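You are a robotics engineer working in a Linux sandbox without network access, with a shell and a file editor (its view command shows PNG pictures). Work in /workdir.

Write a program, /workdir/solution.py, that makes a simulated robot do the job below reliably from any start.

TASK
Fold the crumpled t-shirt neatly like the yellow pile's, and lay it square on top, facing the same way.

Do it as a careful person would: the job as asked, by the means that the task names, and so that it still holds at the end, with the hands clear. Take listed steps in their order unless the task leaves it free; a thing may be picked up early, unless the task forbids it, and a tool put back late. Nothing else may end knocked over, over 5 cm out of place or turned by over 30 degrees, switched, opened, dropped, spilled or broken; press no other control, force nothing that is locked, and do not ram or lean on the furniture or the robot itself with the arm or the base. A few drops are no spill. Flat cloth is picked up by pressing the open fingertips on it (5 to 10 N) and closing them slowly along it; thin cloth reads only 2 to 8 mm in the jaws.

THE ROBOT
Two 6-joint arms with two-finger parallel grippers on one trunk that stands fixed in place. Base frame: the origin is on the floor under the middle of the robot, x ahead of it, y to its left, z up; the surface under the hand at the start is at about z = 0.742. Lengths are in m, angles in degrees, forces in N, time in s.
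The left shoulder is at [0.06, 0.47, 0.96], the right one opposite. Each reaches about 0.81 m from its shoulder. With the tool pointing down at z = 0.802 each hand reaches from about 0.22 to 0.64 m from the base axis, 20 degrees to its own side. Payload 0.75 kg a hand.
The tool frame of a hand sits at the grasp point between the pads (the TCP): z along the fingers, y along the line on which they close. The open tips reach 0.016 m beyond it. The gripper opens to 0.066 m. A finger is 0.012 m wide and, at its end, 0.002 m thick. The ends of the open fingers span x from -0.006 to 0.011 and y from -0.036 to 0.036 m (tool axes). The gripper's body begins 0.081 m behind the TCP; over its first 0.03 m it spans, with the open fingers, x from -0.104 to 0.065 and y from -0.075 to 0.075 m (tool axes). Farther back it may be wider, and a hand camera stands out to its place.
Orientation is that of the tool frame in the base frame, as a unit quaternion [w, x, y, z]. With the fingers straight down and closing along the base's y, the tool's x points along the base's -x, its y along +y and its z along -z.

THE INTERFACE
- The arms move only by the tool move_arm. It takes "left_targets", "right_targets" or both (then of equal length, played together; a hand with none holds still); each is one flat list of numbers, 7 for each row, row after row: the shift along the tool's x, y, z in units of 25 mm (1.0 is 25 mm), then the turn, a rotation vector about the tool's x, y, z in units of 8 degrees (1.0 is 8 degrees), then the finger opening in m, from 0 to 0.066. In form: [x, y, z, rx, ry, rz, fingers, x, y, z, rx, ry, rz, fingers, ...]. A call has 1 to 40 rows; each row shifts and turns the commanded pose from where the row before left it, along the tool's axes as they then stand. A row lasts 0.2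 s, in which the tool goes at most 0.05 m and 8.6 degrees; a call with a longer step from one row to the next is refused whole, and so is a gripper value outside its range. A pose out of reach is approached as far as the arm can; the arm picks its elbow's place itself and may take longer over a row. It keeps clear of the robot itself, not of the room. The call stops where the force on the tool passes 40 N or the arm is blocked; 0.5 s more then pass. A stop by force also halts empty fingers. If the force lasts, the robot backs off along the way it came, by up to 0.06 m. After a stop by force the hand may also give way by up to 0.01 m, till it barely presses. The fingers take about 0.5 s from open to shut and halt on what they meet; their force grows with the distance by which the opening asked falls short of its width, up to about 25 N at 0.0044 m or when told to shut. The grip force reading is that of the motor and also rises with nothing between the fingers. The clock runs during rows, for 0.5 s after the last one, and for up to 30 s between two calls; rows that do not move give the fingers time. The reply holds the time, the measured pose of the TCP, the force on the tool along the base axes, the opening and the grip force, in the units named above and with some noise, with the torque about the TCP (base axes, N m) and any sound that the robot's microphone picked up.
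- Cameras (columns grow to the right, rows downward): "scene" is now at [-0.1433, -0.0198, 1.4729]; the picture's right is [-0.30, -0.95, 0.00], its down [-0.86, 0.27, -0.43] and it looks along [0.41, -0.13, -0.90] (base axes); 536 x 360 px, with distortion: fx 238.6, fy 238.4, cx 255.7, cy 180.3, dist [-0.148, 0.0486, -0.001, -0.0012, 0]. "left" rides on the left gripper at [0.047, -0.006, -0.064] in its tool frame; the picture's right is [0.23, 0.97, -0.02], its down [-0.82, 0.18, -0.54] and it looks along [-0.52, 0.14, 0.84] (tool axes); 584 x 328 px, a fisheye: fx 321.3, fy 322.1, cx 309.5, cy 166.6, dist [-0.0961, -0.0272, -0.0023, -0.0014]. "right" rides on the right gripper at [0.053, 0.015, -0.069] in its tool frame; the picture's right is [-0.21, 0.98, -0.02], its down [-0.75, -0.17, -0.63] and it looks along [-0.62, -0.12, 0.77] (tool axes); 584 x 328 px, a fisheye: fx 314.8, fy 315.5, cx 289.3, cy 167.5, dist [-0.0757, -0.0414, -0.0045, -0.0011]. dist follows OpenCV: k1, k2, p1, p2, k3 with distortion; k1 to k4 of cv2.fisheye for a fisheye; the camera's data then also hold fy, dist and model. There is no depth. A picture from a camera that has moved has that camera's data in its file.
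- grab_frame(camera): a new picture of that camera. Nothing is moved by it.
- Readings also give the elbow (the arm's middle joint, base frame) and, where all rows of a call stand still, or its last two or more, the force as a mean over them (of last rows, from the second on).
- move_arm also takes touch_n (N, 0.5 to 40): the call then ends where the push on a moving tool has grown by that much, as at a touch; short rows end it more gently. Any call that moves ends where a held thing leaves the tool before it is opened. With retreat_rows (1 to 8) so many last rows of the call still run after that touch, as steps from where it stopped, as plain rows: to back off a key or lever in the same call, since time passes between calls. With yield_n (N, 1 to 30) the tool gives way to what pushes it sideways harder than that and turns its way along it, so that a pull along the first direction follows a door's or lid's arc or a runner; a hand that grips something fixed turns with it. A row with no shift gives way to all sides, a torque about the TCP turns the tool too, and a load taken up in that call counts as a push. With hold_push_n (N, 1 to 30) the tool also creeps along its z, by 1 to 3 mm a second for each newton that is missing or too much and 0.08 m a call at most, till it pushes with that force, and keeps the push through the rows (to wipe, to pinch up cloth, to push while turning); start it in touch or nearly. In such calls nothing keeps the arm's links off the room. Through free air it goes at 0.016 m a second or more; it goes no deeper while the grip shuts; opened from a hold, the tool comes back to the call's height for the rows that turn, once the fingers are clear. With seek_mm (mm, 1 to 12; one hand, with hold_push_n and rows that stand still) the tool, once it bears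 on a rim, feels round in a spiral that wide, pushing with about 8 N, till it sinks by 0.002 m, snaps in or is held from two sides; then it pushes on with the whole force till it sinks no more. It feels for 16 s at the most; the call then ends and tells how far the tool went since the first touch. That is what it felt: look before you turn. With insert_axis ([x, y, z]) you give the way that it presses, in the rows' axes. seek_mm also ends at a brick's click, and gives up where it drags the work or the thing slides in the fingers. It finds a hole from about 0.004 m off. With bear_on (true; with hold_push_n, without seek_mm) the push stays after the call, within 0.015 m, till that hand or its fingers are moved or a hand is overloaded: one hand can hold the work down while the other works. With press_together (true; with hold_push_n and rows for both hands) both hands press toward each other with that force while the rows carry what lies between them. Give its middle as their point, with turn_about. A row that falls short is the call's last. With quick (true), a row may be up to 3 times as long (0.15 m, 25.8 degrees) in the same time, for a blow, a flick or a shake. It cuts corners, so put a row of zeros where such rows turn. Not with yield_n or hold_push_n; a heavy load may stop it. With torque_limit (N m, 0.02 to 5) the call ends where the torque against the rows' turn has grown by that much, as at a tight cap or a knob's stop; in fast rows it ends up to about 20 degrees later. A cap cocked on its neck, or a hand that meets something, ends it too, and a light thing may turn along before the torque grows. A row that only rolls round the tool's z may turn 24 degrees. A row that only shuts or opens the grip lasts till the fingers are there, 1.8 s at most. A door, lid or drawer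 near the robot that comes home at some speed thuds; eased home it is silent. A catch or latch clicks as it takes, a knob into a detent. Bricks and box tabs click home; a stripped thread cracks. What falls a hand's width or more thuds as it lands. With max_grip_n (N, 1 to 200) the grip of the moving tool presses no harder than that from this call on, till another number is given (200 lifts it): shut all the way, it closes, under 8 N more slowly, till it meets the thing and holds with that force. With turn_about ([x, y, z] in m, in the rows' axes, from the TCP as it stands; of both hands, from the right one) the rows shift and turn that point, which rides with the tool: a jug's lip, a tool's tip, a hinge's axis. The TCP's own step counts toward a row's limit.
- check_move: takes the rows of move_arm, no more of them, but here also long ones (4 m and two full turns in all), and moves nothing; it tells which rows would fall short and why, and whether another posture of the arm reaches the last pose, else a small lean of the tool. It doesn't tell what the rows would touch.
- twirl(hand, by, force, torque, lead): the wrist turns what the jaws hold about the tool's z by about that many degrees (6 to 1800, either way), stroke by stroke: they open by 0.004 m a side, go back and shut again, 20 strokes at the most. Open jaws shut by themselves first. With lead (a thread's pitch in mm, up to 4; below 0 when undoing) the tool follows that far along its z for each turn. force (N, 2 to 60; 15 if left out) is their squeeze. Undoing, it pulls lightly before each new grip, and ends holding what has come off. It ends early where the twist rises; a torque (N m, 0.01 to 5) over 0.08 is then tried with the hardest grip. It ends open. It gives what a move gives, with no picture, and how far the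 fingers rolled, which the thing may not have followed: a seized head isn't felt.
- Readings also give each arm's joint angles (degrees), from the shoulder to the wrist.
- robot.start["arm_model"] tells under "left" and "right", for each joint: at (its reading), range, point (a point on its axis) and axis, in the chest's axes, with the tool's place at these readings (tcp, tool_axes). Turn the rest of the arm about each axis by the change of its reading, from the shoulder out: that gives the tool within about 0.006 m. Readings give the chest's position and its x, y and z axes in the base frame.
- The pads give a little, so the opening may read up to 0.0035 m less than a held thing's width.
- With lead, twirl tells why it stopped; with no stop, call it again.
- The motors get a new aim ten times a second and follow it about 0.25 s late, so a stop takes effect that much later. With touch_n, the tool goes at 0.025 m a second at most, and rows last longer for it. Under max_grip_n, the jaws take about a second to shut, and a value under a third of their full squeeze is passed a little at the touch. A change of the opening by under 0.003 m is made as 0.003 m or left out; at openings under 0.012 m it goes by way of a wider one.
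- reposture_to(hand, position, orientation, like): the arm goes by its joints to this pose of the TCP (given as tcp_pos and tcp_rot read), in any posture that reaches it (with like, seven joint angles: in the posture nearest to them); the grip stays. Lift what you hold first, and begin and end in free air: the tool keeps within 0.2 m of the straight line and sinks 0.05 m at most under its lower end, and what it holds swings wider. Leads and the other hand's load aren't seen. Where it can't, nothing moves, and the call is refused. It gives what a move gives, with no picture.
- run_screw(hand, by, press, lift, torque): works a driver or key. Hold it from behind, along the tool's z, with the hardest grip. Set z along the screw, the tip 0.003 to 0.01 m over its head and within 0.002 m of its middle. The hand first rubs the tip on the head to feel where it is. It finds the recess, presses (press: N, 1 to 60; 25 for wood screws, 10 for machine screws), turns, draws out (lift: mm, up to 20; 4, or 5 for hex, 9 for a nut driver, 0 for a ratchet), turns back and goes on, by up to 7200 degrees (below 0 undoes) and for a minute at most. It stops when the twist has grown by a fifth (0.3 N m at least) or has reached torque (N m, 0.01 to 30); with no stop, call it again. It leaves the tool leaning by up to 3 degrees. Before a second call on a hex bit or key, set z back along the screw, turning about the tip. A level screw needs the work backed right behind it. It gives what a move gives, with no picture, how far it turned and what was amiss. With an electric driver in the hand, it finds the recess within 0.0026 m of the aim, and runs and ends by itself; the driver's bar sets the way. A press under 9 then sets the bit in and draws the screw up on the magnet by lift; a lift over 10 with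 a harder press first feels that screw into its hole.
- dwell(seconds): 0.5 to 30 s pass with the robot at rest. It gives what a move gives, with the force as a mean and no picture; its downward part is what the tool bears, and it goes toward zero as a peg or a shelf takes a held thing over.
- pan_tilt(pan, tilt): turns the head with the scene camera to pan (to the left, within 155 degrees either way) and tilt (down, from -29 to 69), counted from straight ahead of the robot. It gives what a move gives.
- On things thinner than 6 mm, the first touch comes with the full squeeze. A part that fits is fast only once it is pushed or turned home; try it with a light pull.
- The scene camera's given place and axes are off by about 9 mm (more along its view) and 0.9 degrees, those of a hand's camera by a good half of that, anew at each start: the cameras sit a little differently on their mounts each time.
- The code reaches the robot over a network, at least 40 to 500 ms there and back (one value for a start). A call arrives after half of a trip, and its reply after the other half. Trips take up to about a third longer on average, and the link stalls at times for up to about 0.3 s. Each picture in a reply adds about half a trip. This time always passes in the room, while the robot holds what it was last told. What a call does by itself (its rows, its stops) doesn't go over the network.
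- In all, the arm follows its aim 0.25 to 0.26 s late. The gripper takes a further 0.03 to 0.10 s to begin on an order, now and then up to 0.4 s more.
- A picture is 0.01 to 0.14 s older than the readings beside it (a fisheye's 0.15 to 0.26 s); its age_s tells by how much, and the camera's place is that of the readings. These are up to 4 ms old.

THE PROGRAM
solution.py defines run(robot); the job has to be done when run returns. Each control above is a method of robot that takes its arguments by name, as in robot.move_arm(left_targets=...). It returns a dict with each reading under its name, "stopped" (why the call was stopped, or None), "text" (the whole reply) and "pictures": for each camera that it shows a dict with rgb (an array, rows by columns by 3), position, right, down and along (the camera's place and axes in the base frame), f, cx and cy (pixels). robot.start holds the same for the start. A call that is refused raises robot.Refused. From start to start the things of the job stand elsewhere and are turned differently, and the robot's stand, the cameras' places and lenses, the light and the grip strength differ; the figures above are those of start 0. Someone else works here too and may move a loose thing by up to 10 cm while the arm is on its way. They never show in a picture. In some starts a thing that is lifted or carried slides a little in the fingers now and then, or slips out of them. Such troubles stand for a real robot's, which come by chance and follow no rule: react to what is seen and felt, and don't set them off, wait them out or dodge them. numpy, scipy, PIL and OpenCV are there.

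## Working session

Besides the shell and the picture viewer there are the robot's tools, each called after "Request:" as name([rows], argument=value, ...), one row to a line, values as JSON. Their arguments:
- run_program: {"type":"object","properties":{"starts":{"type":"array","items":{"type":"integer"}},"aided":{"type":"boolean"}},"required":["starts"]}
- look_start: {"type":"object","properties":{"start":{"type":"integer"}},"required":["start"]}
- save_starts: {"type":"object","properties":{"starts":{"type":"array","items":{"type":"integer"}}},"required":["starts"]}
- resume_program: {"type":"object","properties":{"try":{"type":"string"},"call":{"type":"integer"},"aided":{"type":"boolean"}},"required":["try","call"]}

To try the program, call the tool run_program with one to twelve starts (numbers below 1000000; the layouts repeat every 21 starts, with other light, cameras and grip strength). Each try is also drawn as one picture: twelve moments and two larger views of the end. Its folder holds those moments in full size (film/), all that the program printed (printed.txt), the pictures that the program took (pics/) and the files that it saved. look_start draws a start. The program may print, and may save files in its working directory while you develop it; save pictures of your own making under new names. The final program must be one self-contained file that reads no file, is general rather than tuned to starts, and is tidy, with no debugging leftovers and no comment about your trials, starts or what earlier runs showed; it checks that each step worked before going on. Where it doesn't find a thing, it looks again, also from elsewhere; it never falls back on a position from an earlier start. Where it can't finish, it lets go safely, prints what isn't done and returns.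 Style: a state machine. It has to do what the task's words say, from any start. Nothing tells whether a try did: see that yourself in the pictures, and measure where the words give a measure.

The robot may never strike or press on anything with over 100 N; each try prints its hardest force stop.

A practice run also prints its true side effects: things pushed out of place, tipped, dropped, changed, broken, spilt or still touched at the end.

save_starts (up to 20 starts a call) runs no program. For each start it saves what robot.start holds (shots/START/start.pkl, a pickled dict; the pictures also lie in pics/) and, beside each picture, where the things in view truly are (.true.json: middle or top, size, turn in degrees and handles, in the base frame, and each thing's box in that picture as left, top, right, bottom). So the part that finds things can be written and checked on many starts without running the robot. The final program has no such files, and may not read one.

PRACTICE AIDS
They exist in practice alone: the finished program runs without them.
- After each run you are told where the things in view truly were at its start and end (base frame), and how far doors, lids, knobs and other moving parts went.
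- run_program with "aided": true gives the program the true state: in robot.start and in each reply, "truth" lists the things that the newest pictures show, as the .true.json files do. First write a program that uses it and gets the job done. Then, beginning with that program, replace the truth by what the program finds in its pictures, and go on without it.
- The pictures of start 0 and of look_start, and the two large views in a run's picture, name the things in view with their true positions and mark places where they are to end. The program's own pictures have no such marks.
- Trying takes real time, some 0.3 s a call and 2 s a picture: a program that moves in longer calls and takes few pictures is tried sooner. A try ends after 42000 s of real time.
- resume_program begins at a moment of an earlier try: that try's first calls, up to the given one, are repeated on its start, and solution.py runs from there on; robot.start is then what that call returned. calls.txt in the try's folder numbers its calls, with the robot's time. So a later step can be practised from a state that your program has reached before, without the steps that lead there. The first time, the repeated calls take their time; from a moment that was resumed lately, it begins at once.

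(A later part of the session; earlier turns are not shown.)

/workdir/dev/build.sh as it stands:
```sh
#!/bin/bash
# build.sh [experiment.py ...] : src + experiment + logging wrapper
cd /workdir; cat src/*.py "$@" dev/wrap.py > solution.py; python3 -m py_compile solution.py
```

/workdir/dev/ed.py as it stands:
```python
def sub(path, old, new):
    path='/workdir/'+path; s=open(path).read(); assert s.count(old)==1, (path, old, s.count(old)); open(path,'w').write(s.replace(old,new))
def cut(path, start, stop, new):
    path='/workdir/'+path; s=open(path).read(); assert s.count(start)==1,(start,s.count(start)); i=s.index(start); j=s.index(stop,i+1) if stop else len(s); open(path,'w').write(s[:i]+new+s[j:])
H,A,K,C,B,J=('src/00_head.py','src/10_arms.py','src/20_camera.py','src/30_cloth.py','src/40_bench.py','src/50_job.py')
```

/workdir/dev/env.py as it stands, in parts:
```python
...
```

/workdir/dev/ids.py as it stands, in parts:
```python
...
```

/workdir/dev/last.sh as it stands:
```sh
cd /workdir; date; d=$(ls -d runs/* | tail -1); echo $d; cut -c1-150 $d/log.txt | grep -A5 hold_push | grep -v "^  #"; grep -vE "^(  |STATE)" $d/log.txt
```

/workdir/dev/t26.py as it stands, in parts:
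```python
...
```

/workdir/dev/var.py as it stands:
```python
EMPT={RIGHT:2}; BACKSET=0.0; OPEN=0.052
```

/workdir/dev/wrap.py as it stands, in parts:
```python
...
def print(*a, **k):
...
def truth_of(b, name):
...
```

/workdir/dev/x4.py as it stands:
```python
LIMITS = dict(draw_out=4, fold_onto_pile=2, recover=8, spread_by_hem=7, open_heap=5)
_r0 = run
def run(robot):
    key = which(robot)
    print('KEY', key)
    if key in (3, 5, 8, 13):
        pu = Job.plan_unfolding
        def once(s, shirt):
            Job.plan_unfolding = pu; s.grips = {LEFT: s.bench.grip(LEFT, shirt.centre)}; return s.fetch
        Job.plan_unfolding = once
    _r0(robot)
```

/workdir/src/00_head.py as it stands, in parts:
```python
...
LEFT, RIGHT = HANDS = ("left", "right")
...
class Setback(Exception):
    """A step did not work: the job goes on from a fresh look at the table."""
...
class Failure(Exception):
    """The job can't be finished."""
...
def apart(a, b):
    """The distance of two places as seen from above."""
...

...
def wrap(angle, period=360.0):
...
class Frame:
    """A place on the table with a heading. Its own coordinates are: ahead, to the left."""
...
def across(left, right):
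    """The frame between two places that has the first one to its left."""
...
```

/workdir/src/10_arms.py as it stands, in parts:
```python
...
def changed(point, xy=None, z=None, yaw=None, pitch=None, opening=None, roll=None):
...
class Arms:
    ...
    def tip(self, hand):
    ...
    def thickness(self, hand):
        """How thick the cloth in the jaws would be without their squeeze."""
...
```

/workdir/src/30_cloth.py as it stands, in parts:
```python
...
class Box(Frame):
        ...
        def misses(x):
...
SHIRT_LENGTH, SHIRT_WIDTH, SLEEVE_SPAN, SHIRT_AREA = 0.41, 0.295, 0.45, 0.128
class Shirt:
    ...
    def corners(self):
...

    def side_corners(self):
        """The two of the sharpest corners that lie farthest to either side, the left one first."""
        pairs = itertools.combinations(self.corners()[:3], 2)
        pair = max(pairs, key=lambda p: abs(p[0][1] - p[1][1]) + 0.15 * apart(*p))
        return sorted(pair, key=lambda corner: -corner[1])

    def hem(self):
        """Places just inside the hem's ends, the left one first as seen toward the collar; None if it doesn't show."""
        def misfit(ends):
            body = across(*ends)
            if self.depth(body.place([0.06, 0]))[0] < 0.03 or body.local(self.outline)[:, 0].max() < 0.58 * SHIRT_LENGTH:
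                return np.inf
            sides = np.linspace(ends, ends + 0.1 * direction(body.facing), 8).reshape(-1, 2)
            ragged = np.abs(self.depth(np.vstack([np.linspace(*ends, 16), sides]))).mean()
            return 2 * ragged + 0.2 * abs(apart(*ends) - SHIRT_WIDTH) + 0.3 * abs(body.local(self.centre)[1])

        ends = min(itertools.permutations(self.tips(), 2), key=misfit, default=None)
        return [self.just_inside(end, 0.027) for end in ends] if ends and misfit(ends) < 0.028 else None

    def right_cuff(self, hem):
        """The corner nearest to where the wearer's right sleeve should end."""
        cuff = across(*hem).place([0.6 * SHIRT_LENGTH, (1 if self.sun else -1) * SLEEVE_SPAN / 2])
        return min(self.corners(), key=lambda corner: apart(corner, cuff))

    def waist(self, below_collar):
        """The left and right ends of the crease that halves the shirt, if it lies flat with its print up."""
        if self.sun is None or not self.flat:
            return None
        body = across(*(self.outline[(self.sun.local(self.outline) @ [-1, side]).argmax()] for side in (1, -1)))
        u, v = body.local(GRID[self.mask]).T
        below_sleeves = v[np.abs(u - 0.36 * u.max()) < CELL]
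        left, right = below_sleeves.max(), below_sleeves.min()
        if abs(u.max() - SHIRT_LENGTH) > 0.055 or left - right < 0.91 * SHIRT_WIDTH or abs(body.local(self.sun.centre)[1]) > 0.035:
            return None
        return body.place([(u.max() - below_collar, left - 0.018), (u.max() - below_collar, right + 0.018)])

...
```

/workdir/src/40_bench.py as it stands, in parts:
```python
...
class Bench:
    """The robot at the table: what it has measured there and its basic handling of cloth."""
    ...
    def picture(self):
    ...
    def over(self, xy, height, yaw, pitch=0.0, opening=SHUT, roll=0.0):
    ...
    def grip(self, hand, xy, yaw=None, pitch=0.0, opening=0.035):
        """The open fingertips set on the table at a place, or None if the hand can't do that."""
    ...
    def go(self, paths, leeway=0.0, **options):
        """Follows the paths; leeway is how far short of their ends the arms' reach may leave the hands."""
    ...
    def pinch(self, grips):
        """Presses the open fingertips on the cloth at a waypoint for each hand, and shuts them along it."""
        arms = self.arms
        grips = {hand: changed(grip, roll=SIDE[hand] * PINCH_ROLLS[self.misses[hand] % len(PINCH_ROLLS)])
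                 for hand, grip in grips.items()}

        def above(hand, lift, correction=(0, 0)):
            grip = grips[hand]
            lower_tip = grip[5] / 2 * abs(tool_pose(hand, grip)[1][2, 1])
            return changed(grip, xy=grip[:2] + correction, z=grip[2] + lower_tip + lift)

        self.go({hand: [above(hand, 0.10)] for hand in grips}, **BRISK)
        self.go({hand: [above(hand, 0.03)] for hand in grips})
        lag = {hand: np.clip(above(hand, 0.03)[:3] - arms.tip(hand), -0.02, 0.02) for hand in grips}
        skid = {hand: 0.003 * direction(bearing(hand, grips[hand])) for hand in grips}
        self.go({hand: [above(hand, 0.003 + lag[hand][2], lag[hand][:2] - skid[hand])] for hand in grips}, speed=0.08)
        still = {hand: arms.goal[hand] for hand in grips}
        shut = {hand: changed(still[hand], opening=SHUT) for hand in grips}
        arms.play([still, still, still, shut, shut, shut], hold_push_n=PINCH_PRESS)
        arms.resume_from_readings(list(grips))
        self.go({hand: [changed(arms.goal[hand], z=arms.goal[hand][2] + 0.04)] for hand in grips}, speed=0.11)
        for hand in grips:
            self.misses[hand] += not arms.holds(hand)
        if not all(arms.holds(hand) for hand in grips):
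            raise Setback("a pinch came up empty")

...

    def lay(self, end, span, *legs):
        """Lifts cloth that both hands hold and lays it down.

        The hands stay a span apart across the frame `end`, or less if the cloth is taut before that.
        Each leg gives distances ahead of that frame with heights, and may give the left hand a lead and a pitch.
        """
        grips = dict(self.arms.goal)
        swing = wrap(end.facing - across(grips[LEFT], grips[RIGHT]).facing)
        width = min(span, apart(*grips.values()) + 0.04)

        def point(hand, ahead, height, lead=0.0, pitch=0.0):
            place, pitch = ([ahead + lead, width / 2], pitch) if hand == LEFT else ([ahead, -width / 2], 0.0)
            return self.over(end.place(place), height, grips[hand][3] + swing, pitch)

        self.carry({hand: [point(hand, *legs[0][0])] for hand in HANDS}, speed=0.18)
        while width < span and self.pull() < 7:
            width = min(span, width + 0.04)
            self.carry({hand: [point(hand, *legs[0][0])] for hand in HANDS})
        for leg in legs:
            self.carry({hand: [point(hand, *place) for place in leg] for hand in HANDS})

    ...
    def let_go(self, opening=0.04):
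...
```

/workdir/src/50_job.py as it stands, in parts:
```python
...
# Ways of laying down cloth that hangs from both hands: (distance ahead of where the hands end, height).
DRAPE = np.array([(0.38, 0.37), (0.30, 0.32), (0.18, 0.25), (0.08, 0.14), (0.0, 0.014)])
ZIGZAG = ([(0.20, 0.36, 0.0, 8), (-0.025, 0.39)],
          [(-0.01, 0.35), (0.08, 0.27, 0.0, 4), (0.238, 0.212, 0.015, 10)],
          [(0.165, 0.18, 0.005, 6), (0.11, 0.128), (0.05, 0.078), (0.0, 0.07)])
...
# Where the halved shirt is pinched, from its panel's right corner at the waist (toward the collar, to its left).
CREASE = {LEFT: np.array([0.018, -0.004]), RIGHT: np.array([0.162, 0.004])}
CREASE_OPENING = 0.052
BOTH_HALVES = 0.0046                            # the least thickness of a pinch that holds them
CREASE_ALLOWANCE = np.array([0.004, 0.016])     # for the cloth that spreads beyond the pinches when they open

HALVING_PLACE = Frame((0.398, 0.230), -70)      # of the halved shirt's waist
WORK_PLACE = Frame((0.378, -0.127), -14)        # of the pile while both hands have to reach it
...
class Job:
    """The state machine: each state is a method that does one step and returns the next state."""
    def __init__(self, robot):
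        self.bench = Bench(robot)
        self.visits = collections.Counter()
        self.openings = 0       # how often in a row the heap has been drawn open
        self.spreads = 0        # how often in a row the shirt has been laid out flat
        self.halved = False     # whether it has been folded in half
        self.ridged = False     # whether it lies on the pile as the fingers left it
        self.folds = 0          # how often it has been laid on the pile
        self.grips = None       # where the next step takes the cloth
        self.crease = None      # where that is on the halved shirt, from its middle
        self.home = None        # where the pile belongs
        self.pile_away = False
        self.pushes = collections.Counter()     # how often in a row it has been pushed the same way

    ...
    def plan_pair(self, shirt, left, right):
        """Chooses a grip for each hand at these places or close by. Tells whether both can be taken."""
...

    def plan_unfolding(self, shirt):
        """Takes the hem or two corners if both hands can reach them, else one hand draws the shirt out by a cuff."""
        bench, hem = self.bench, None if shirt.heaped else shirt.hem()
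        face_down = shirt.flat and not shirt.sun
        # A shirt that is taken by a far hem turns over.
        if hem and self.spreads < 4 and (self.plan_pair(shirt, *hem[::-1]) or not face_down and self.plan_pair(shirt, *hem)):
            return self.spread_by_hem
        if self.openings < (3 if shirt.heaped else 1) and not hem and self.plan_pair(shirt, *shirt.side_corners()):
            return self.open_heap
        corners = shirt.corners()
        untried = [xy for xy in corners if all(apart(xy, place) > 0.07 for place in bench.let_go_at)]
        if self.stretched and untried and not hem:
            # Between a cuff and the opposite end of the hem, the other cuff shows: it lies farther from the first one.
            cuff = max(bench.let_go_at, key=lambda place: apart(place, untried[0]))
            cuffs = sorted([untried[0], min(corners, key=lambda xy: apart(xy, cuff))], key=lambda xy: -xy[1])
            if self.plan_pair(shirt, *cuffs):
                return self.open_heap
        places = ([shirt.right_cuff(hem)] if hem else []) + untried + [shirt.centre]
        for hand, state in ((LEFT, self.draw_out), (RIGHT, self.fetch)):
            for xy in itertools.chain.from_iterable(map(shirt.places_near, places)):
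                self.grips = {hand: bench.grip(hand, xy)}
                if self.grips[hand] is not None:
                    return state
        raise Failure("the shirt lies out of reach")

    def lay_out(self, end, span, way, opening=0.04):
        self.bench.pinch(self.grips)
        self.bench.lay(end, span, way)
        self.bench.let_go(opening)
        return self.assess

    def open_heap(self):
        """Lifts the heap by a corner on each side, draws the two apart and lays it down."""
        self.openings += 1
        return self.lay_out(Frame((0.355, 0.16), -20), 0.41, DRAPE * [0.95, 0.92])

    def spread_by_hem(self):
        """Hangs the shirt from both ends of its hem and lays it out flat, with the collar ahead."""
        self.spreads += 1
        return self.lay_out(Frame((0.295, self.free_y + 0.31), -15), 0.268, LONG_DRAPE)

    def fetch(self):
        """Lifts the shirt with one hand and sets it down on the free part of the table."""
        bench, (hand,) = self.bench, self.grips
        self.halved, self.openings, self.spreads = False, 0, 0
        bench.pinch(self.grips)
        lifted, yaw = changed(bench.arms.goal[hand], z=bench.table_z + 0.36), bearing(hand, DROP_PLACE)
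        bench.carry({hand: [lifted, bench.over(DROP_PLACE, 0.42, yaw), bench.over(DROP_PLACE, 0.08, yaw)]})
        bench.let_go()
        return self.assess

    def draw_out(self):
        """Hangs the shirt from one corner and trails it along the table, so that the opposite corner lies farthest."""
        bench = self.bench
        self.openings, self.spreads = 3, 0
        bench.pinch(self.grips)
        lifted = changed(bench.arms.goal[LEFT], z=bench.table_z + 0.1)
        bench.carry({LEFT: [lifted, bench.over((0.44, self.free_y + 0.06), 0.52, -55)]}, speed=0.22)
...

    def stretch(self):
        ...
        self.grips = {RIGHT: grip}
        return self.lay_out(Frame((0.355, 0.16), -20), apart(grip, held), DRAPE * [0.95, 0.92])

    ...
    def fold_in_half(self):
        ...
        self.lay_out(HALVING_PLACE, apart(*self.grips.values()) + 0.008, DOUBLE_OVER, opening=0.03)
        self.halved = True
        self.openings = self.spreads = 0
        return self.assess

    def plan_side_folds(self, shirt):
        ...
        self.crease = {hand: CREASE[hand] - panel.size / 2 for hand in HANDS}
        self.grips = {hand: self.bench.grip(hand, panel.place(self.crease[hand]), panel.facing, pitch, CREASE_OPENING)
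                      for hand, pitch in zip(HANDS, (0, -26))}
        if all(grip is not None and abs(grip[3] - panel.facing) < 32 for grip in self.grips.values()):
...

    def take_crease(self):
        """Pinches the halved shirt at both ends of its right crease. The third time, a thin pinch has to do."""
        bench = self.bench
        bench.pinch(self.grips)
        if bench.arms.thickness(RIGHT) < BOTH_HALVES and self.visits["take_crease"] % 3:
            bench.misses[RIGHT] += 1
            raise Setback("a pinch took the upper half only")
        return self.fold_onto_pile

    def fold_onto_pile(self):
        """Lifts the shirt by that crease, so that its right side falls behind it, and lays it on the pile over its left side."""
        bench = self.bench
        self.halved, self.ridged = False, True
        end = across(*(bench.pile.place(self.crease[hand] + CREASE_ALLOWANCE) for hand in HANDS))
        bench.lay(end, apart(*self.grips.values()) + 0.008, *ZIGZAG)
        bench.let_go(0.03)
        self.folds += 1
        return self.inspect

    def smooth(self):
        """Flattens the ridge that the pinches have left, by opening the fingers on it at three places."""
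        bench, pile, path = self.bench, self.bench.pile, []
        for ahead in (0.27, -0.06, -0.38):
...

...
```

View /workdir/m1.png

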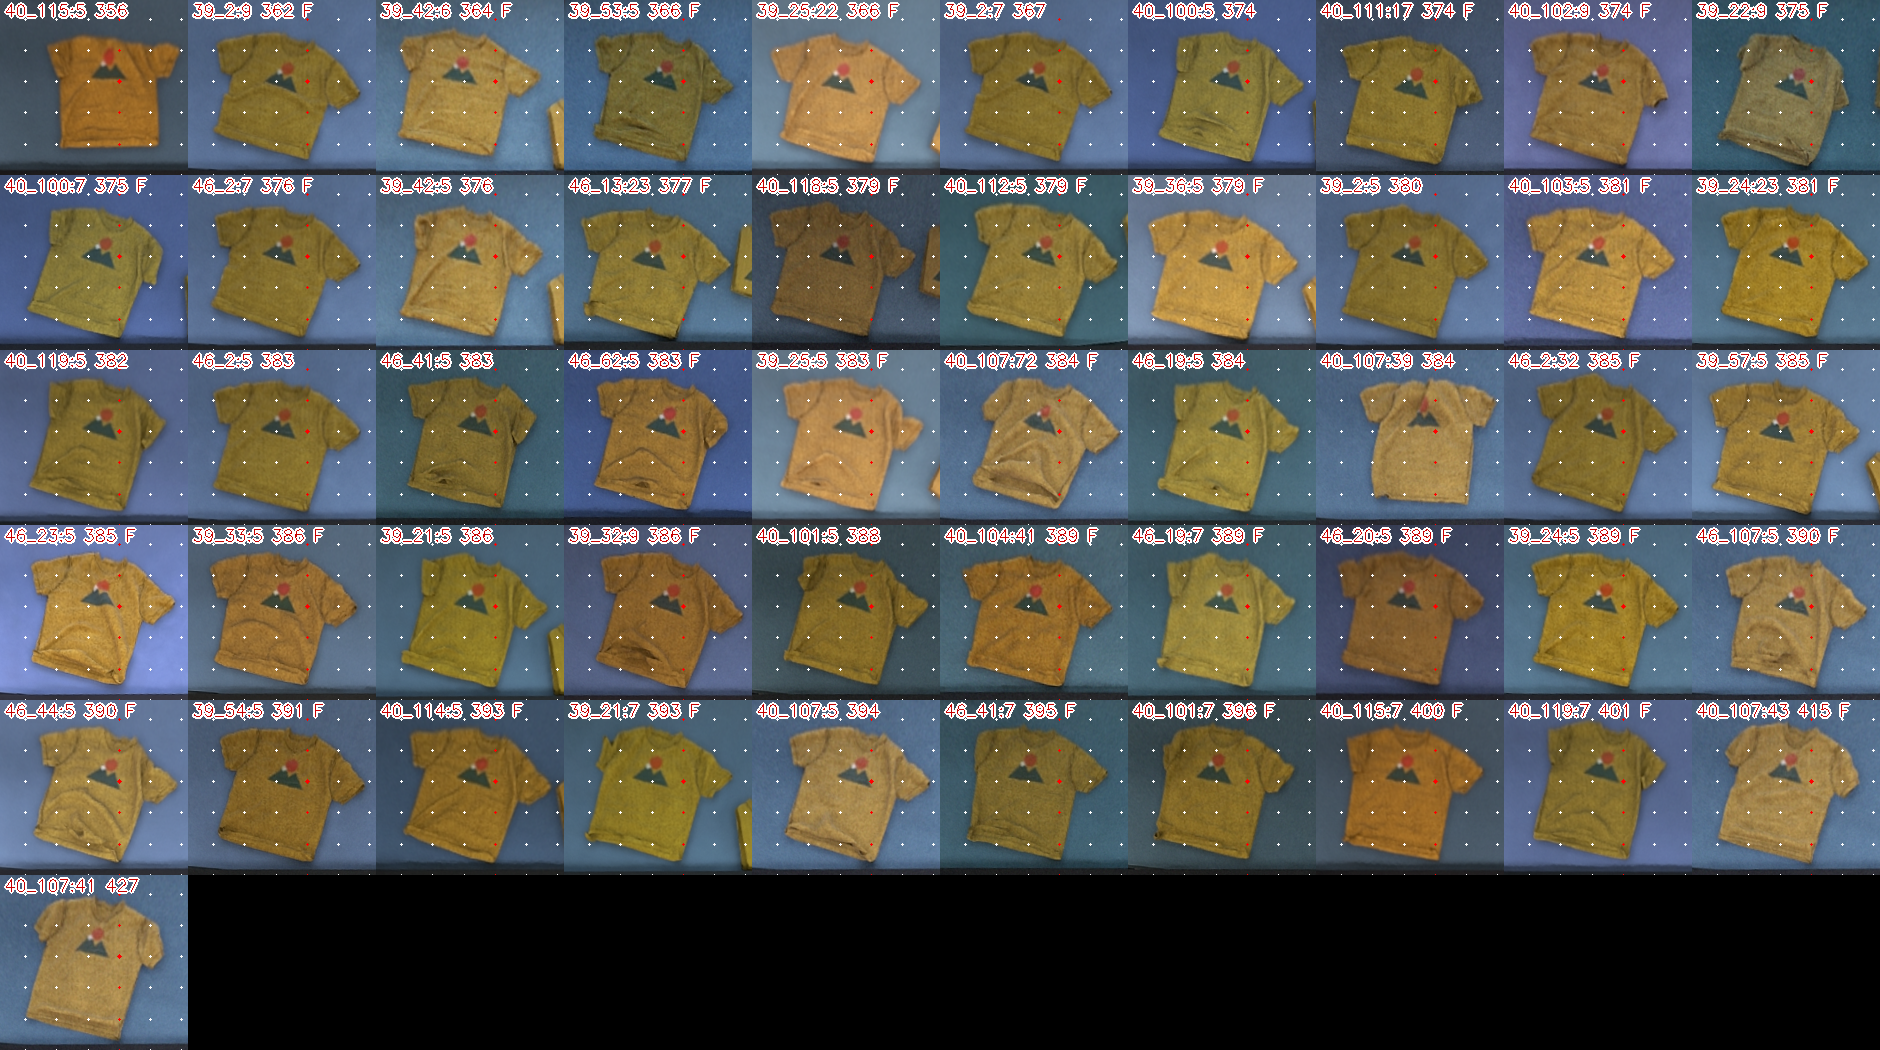

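```bash
cd /workdir && python3 - <<'EOF'
import sys; sys.path.insert(0,'dev')
from ed import *
cut(J,'    def plan_unfolding(self','    def lay_out(self','''    def plan_unfolding(self, shirt):
        """Takes the hem or the cuffs if both hands can reach them, else one hand draws the shirt out."""
        bench, hem = self.bench, None if shirt.heaped else shirt.hem()
        stretched, self.stretched = self.stretched, False
        untried = [xy for xy in shirt.corners() if all(apart(xy, place) > 0.07 for place in bench.let_go_at)]
        pairs, state = [], self.spread_by_corners
        if hem and self.spreads < 4:
            # Taken by a far hem the shirt turns over, by a near one it keeps its face.
            pairs, state = [hem[::-1]] if shirt.flat and not shirt.sun else [hem[::-1], hem], self.spread_by_hem
        elif stretched and untried:
            # Between a cuff and the opposite end of the hem the other cuff shows, nearer to the second of them.
            cuff = shirt.corner_near(max(bench.let_go_at, key=lambda place: apart(place, untried[0])))
            pairs = [(cuff, untried[0]), (untried[0], cuff)]
        elif shirt.heaped and self.visits["spread_by_corners"] < 3 and not self.visits["spread_by_hem"]:
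            pairs = [shirt.side_corners()]
        if any(self.plan_pair(shirt, *pair) for pair in pairs):
            return state
        places = ([shirt.right_cuff(hem)] if hem else []) + untried + [shirt.centre]
        for hand, state in ((LEFT, self.draw_out), (RIGHT, self.fetch)):
            for xy in itertools.chain.from_iterable(map(shirt.places_near, places)):
                self.grips = {hand: bench.grip(hand, xy)}
                if self.grips[hand] is not None:
                    return state
        raise Failure("the shirt lies out of reach")

''')
cut(J,'    def open_heap(self):','    def spread_by_hem','''    def spread_by_corners(self):
        """Lifts the shirt by a corner on each side, draws the two apart and lays it down."""
        return self.lay_out(OPENING_PLACE, 0.41, DRAPE)

''')
sub(J,'self.lay_out(Frame((0.355, 0.16), -20), apart(grip, held), DRAPE * [0.95, 0.92])','self.lay_out(OPENING_PLACE, apart(grip, held), DRAPE)')
sub(J,'        return self.lay_out(OPENING_PLACE, apart(grip, held), DRAPE)\n','        self.lay_out(OPENING_PLACE, apart(grip, held), DRAPE)\n        self.stretched = True\n        return self.assess\n')
sub(J,'DRAPE = np.array([(0.38, 0.37), (0.30, 0.32), (0.18, 0.25), (0.08, 0.14), (0.0, 0.014)])','DRAPE = [(0.361, 0.34), (0.285, 0.294), (0.171, 0.23), (0.076, 0.129), (0.0, 0.013)]')
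sub(J,'HALVING_PLACE =','OPENING_PLACE = Frame((0.355, 0.16), -20)       # of the corners that the shirt is first spread by\nHALVING_PLACE =')
sub(J,"        self.openings = 0       # how often in a row the heap has been drawn open\n","        self.stretched = False  # whether the shirt has just been laid out between opposite corners\n")
sub(J,"how often in a row the shirt has been laid out flat","how often in a row it has been laid out flat")
sub(J,'self.halved, self.openings, self.spreads = False, 0, 0','self.halved = False')
sub(J,'self.openings, self.spreads = 3, 0','self.spreads = 0')
sub(J,'''        self.halved = True
        self.openings = self.spreads = 0
''','''        self.halved, self.spreads = True, 0
''')
cut(C,'    def right_cuff(self','    def waist(','''    def right_cuff(self, hem):
        """The corner nearest to where the wearer's right sleeve should end."""
        return self.corner_near(across(*hem).place([0.6 * SHIRT_LENGTH, (1 if self.sun else -1) * SLEEVE_SPAN / 2]))

''')
sub(C,'    def side_corners(self):','''    def corner_near(self, point):
        return min(self.corners(), key=lambda corner: apart(corner, point))

    def side_corners(self):''')
sub(C,'misfit(ends) < 0.028','misfit(ends) < 0.031')
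sub(B,'''        self.go({hand: [changed(arms.goal[hand], z=arms.goal[hand][2] + 0.04)] for hand in grips}, speed=0.11)
''','''        self.go({hand: [changed(shut[hand], xy=grips[hand], z=arms.goal[hand][2] + 0.04)] for hand in grips}, speed=0.11)
''')
# the right hand may lean away in the lay
cut(B,'    def lay(self, end','        self.carry({hand: [point(hand, *legs[0][0])] for hand in HANDS}, speed=0.18)','''    def lay(self, end, span, *legs, right_pitch=0.0):
        """Lifts cloth that both hands hold and lays it down.

        The hands stay a span apart across the frame `end`, or less if the cloth is taut before that.
        Each leg gives distances ahead of that frame with heights, and may give the left hand a lead and a pitch.
        """
        grips = dict(self.arms.goal)
        swing = wrap(end.facing - across(grips[LEFT], grips[RIGHT]).facing)
        width = min(span, apart(*grips.values()) + 0.04)

        def point(hand, ahead, height, lead=0.0, pitch=0.0):
            place, pitch = ([ahead + lead, width / 2], pitch) if hand == LEFT else ([ahead, -width / 2], right_pitch)
            return self.over(end.place(place), height, grips[hand][3] + swing, pitch)

''')
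sub(J,'+ 0.008, *ZIGZAG)','+ 0.008, *ZIGZAG, right_pitch=CREASE_PITCH[RIGHT] + 26)')
sub(J,'''panel.facing, pitch, CREASE_OPENING)
                      for hand, pitch in zip(HANDS, (0, -26))}''','''panel.facing, CREASE_PITCH[hand], CREASE_OPENING)
                      for hand in HANDS}''')
sub(J,'CREASE_OPENING = 0.052\n','CREASE_PITCH, CREASE_OPENING = {LEFT: 0, RIGHT: -26}, 0.052\n')
EOF
cat > dev/x3.py <<'EOF'
LIMITS = dict(smooth=0, clear_pile=0, recover=2, return_pile=0)
Job.give_up = lambda s, r: None
_c0 = Bench.carry
def carry(s, *a, **k):
    _c0(s, *a, **k); s.picture(); t = truth_of(s, 'yellow souv')
    if t: print('CLOTH', np.round((np.array(t[0]['own_corners'] + [t[0]['centre']]) - s.arms.tip(RIGHT)) * 1000).astype(int).tolist())
Bench.carry = carry
EOF
echo "CREASE[RIGHT][0]=0.143; CREASE_PITCH[RIGHT]=-34" > dev/var.py; dev/build.sh dev/state.py dev/x3.py dev/var.py
```

```text
(no output)
```

Request:
resume_program(try="046_start107", call=68, aided=true)

```text
start 107: the program ran to its end; ended at 140 s after 17 calls; force stops 0; side effects: gr tees was pushed out of place; picture: runs/050_start107/film.png
truly, at the start (base frame, m): yellow souvenir t-shirt middle [0.459, -0.115, 0.768], its own corners (two of the hem, then the upper outer ends) [[0.394, -0.113, 0.741], [0.443, -0.19, 0.741], [0.479, -0.209, 0.741], [0.396, -0.045, 0.741]], the middle of its top edge [0.561, -0.11, 0.741], 20% lying open; folded yellow t-shirt middle [0.445, -0.505, 0.771], turned -88.0 degrees; folded yellow t-shirt middle [0.458, -0.496, 0.75], turned -90.0 degrees
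truly, at the end (base frame, m): yellow souvenir t-shirt middle [0.358, -0.132, 0.795], its own corners (two of the hem, then the upper outer ends) [[0.436, -0.154, 0.786], [0.431, -0.163, 0.79], [0.37, -0.108, 0.795], [0.377, -0.174, 0.782]], the middle of its top edge [0.479, -0.158, 0.783], 29% lying open
```

```bash
cd /workdir && dev/last.sh; echo "" > dev/var.py; dev/build.sh dev/state.py dev/x3.py dev/var.py
```

```text
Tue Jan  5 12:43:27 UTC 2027
runs/050_start107
       l goal [  0.299   0.176   0.743 -69.269   0.   ] err [ 1. -1.  0.] F [0.0, 0.7, 7.7] M [0.01, 0.04, 0.01] w 0.0052 6.5 J [50, 28, 0, 113, 0, 38
       r goal [  0.358   0.06    0.747 -69.269 -34.   ] err [-6.  3. -4.] F [-2.4, -3.0, 8.8] M [-0.1, -0.77, 0.05] w 0.0052 6.0 J [51, 56, 0, 66, 41,
       l goal [  0.302   0.175   0.784 -69.269   0.   ] err [ -7.   6. -12.] F [1.0, -0.6, -0.9] M [0.01, -0.07, -0.04] w 0.0046 5.0 J [50, 24, 0, 113
       r goal [  0.354   0.061   0.783 -69.269 -34.   ] err [ -6.  -2. -21.] F [3.0, 3.1, -1.5] M [-0.01, 0.03, -0.01] w 0.0049 6.0 J [51, 53, 0, 68, 
HALVED 0.54 (array([0.426, 0.122]), -69.3, array([0.222, 0.187]), array([-0., -0.]))
CLOTH [[15, -24, -259], [18, -31, -60], [-58, -34, -107], [-27, 33, -306], [-56, 2, -110]]
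CLOTH [[-6, -50, -260], [10, -31, -63], [-74, -37, -96], [-55, 12, -309], [-69, -4, -110]]
CLOTH [[-10, -168, -142], [15, -35, -62], [-54, -41, -111], [-70, -192, -159], [-63, -41, -92]]
CLOTH [[35, 59, -8], [30, 50, -4], [-31, 106, 1], [-24, 40, -12], [-43, 81, 2]]
DISORDER 0.45 (array([-0.002, -0.   ]), 3) (np.float64(0.038), [[-116, -105], [86, -95], [83, 89], [-125, 78]])
```

Request:
resume_program(try="046_start107", call=68, aided=true)

```text
start 107: the program ran to its end; ended at 161 s after 25 calls; force stops 0; side effects: gr tees was pushed out of place; picture: runs/051_start107/film.png
truly, at the start (base frame, m): yellow souvenir t-shirt middle [0.459, -0.115, 0.768], its own corners (two of the hem, then the upper outer ends) [[0.394, -0.113, 0.741], [0.443, -0.19, 0.741], [0.479, -0.209, 0.741], [0.396, -0.045, 0.741]], the middle of its top edge [0.561, -0.11, 0.741], 20% lying open; folded yellow t-shirt middle [0.445, -0.505, 0.771], turned -88.0 degrees; folded yellow t-shirt middle [0.458, -0.496, 0.75], turned -90.0 degrees
truly, at the end (base frame, m): yellow souvenir t-shirt middle [0.364, -0.14, 0.794], its own corners (two of the hem, then the upper outer ends) [[0.44, -0.144, 0.783], [0.413, -0.198, 0.794], [0.376, -0.141, 0.788], [0.4, -0.173, 0.782]], the middle of its top edge [0.476, -0.164, 0.783], 31% lying open
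```

```bash
cd /workdir && dev/last.sh; python3 dev/half.py 050_107 051_107
```

```text
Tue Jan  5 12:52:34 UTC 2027
runs/051_start107
       l goal [  0.299   0.176   0.743 -69.269   0.   ] err [ 1. -1.  0.] F [0.7, -0.1, 6.8] M [-0.03, -0.03, 0.01] w 0.0038 27.5 J [50, 28, 0, 114, 0
       r goal [  0.363   0.042   0.747 -69.269 -26.   ] err [-4.  3. -6.] F [-2.0, -3.2, 7.5] M [0.01, 0.01, -0.04] w 0.0041 3.7 J [52, 55, 0, 66, 30,
       l goal [  0.302   0.175   0.784 -69.269   0.   ] err [ -6.   6. -12.] F [1.2, -0.6, -0.9] M [0.02, -0.07, -0.01] w 0.0035 26.7 J [50, 24, 0, 11
       r goal [  0.361   0.043   0.781 -69.269 -26.   ] err [ -4.  -3. -22.] F [3.1, 2.9, -1.4] M [-0.0, 0.04, -0.01] w 0.0041 3.7 J [52, 52, 0, 66, 2
--
       l goal [  0.282   0.174   0.744 -69.889   0.   ] err [-2. -0.  0.] F [-0.4, 1.3, 6.2] M [-0.03, -0.06, 0.04] w 0.0078 13.0 J [52, 27, 0, 116, 0
       r goal [  0.338   0.04    0.751 -69.889 -26.   ] err [ 2.  5. -9.] F [-0.3, -3.3, 7.4] M [-0.06, 0.04, 0.03] w 0.007 10.9 J [55, 50, 0, 76, 30,
       l goal [  0.282   0.174   0.784 -69.889   0.   ] err [ -4.   3. -11.] F [0.4, -1.8, -0.7] M [-0.02, -0.05, -0.01] w 0.007 10.1 J [52, 23, 0, 11
       r goal [  0.339   0.042   0.782 -69.889 -26.   ] err [ -6.  -3. -21.] F [1.1, 3.3, -1.7] M [-0.04, 0.01, -0.02] w 0.0067 9.0 J [55, 47, 0, 77, 
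HALVED 0.54 (array([0.426, 0.122]), -69.3, array([0.222, 0.187]), array([-0., -0.]))
take_crease: a pinch took the upper half only
HALVED 0.54 (array([0.405, 0.119]), -69.9, array([0.225, 0.186]), array([ 0.001, -0.   ]))
CLOTH [[-3, -30, -254], [-3, 1, -27], [-74, -28, -68], [-36, 31, -299], [-66, 3, -95]]
CLOTH [[-3, -46, -256], [-11, -5, -28], [-75, -34, -63], [-45, 7, -306], [-72, -2, -99]]
CLOTH [[-15, -151, -128], [-4, -2, -28], [-64, -21, -83], [-63, -189, -155], [-70, -34, -81]]
CLOTH [[24, 69, -13], [-5, 18, -9], [-40, 73, -10], [-16, 41, -15], [-52, 75, -1]]
DISORDER 0.93 (array([-0.001,  0.001]), 2) (np.float64(0.037), [[-108, -123], [77, -108], [93, 87], [-125, 74]])
```

View /workdir/m1.png

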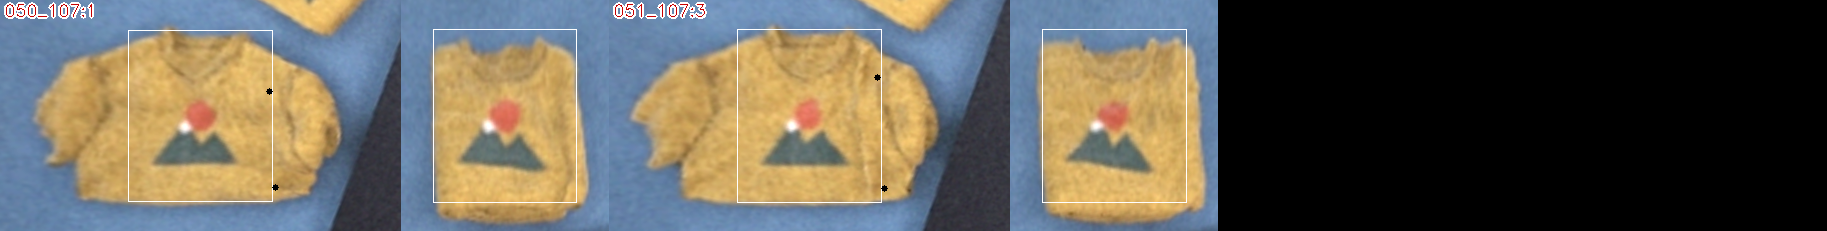

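```bash
cd /workdir && python3 - <<'EOF'
import sys; sys.path.insert(0,'dev')
from ed import *
sub(J,'RIGHT: np.array([0.162, 0.004])','RIGHT: np.array([0.146, 0.004])')
cut(J,'    def take_crease(self):','    def smooth(self):','''    def take_crease(self):
        """Pinches the halved shirt at both ends of its right crease. The third time, a thin pinch has to do."""
        bench = self.bench
        self.takes += 1
        bench.pinch(self.grips)
        if bench.arms.thickness(RIGHT) < BOTH_HALVES and self.takes < 3:
            bench.misses[RIGHT] += 1
            raise Setback("a pinch took the upper half only")
        return self.fold_onto_pile

    def fold_onto_pile(self):
        """Lifts the shirt by that crease, so that its right side falls behind it, and lays it on the pile over its left side."""
        bench = self.bench
        self.halved, self.ridged = False, True
        allowance = CREASE_ALLOWANCE * (1 if self.takes == 1 else 1.6)
        end = across(*(bench.pile.place(self.crease[hand] + allowance) for hand in HANDS))
        bench.lay(end, apart(*self.grips.values()) + 0.008, *ZIGZAG, right_pitch=-8)
        bench.let_go(0.03)
        self.folds += 1
        return self.inspect

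''')
sub(J,'self.halved, self.spreads = True, 0','self.halved, self.spreads, self.takes = True, 0, 0')
sub(J,"        self.ridged = False     #","        self.takes = 0          # how often its crease has been pinched since, each time gathering more cloth\n        self.ridged = False     #")
EOF
sed -i 's/^LIMITS.*/LIMITS = dict(draw_out=4, fold_onto_pile=1, clear_pile=0, recover=8, spread_by_hem=5, spread_by_corners=5)/' dev/x4.py
dev/build.sh dev/ids.py dev/x4.py && r=036_1 && python3 dev/mock.py $r:0 $r:1 $r:3 $r:5 $r:7 $r:8 $r:9 $r:10 $r:10 $r:10 $r:12 $r:12 $r:13 $r:14 $r:14 | grep -v "^  " | cut -c1-80 | tail -22
sed -i 's/j.openings=e\[.memo.\]\[.openings.\]; j.spreads=0/j.visits["spread_by_corners"]=3; p=[x for x in ev[:i] if x["kind"]=="pinch"]; j.stretched=bool(p) and list(p[-1]["grips"])==["right"]; b.let_go_at=list(OPENING_PLACE.place([(0,0.2),(0,-0.2)]))/' dev/t26.py; python3 dev/t26.py 046_3 046_5 046_8 046_13 046_107 046_2 040_104
```

```text
HALVED 0.59 (array([0.42 , 0.177]), -58.0, array([0.213, 0.186]), array([-0.01, 
STATE take_crease call 59 wall 3
take_crease: a pinch took the upper half only
STATE recover call 64 wall 4
STATE assess call 65 wall 4
HALVED 0.59 (array([0.42 , 0.177]), -58.0, array([0.213, 0.186]), array([-0.01, 
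STATE take_crease call 67 wall 4
STATE fold_onto_pile call 72 wall 4
STATE inspect call 77 wall 4
DISORDER 0.38 (array([-0.009,  0.002]), 0) []
STATE smooth call 79 wall 4
STATE inspect call 81 wall 4
DISORDER 0.38 (array([-0.009,  0.002]), 0) []
STATE return_pile call 83 wall 4
PUSH -90 0.99 len 0.2 aim [ 0.419 -0.319] 19 miss [-0.011  0.008] 0.3 skew 1.8 [
STATE return_pile call 89 wall 5
PUSH 0 0.5 len 0.1 aim [ 0.5   -0.291] -2 miss [ 0.004 -0.005] -0.5 skew 1.4 []
STATE return_pile call 95 wall 5
STATE inspect call 95 wall 5
DISORDER 0.24 (array([-0.009,  0.002]), 0) []
The shirt lies folded on the pile.
```

View /workdir/m1.png

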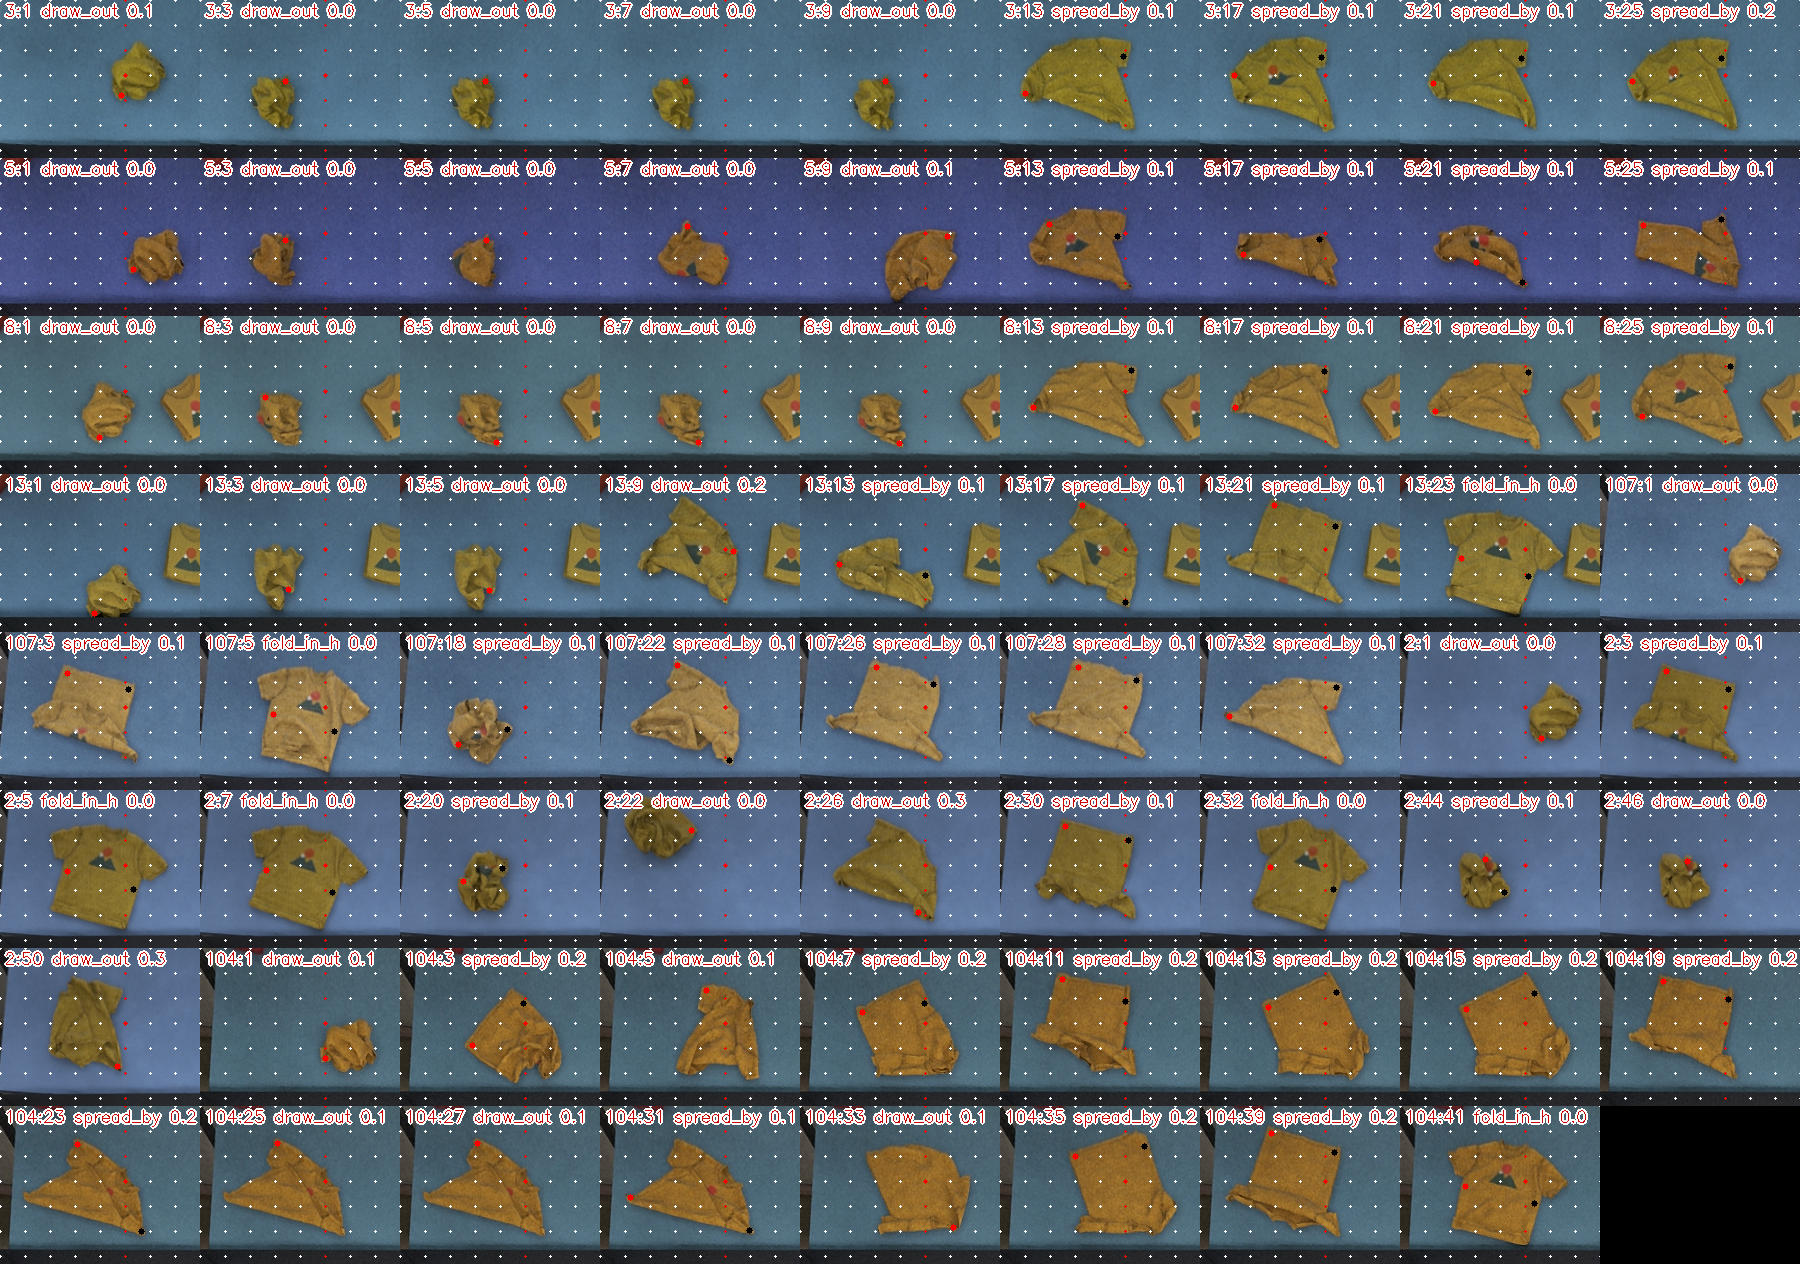

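```bash
cd /workdir && python3 - <<'EOF'
import sys; sys.path.insert(0,'dev')
from ed import *
sub(J,'elif stretched and untried:','elif stretched and untried and not shirt.heaped:')
EOF
dev/build.sh dev/ids.py dev/x4.py
```

```text
(no output)
```

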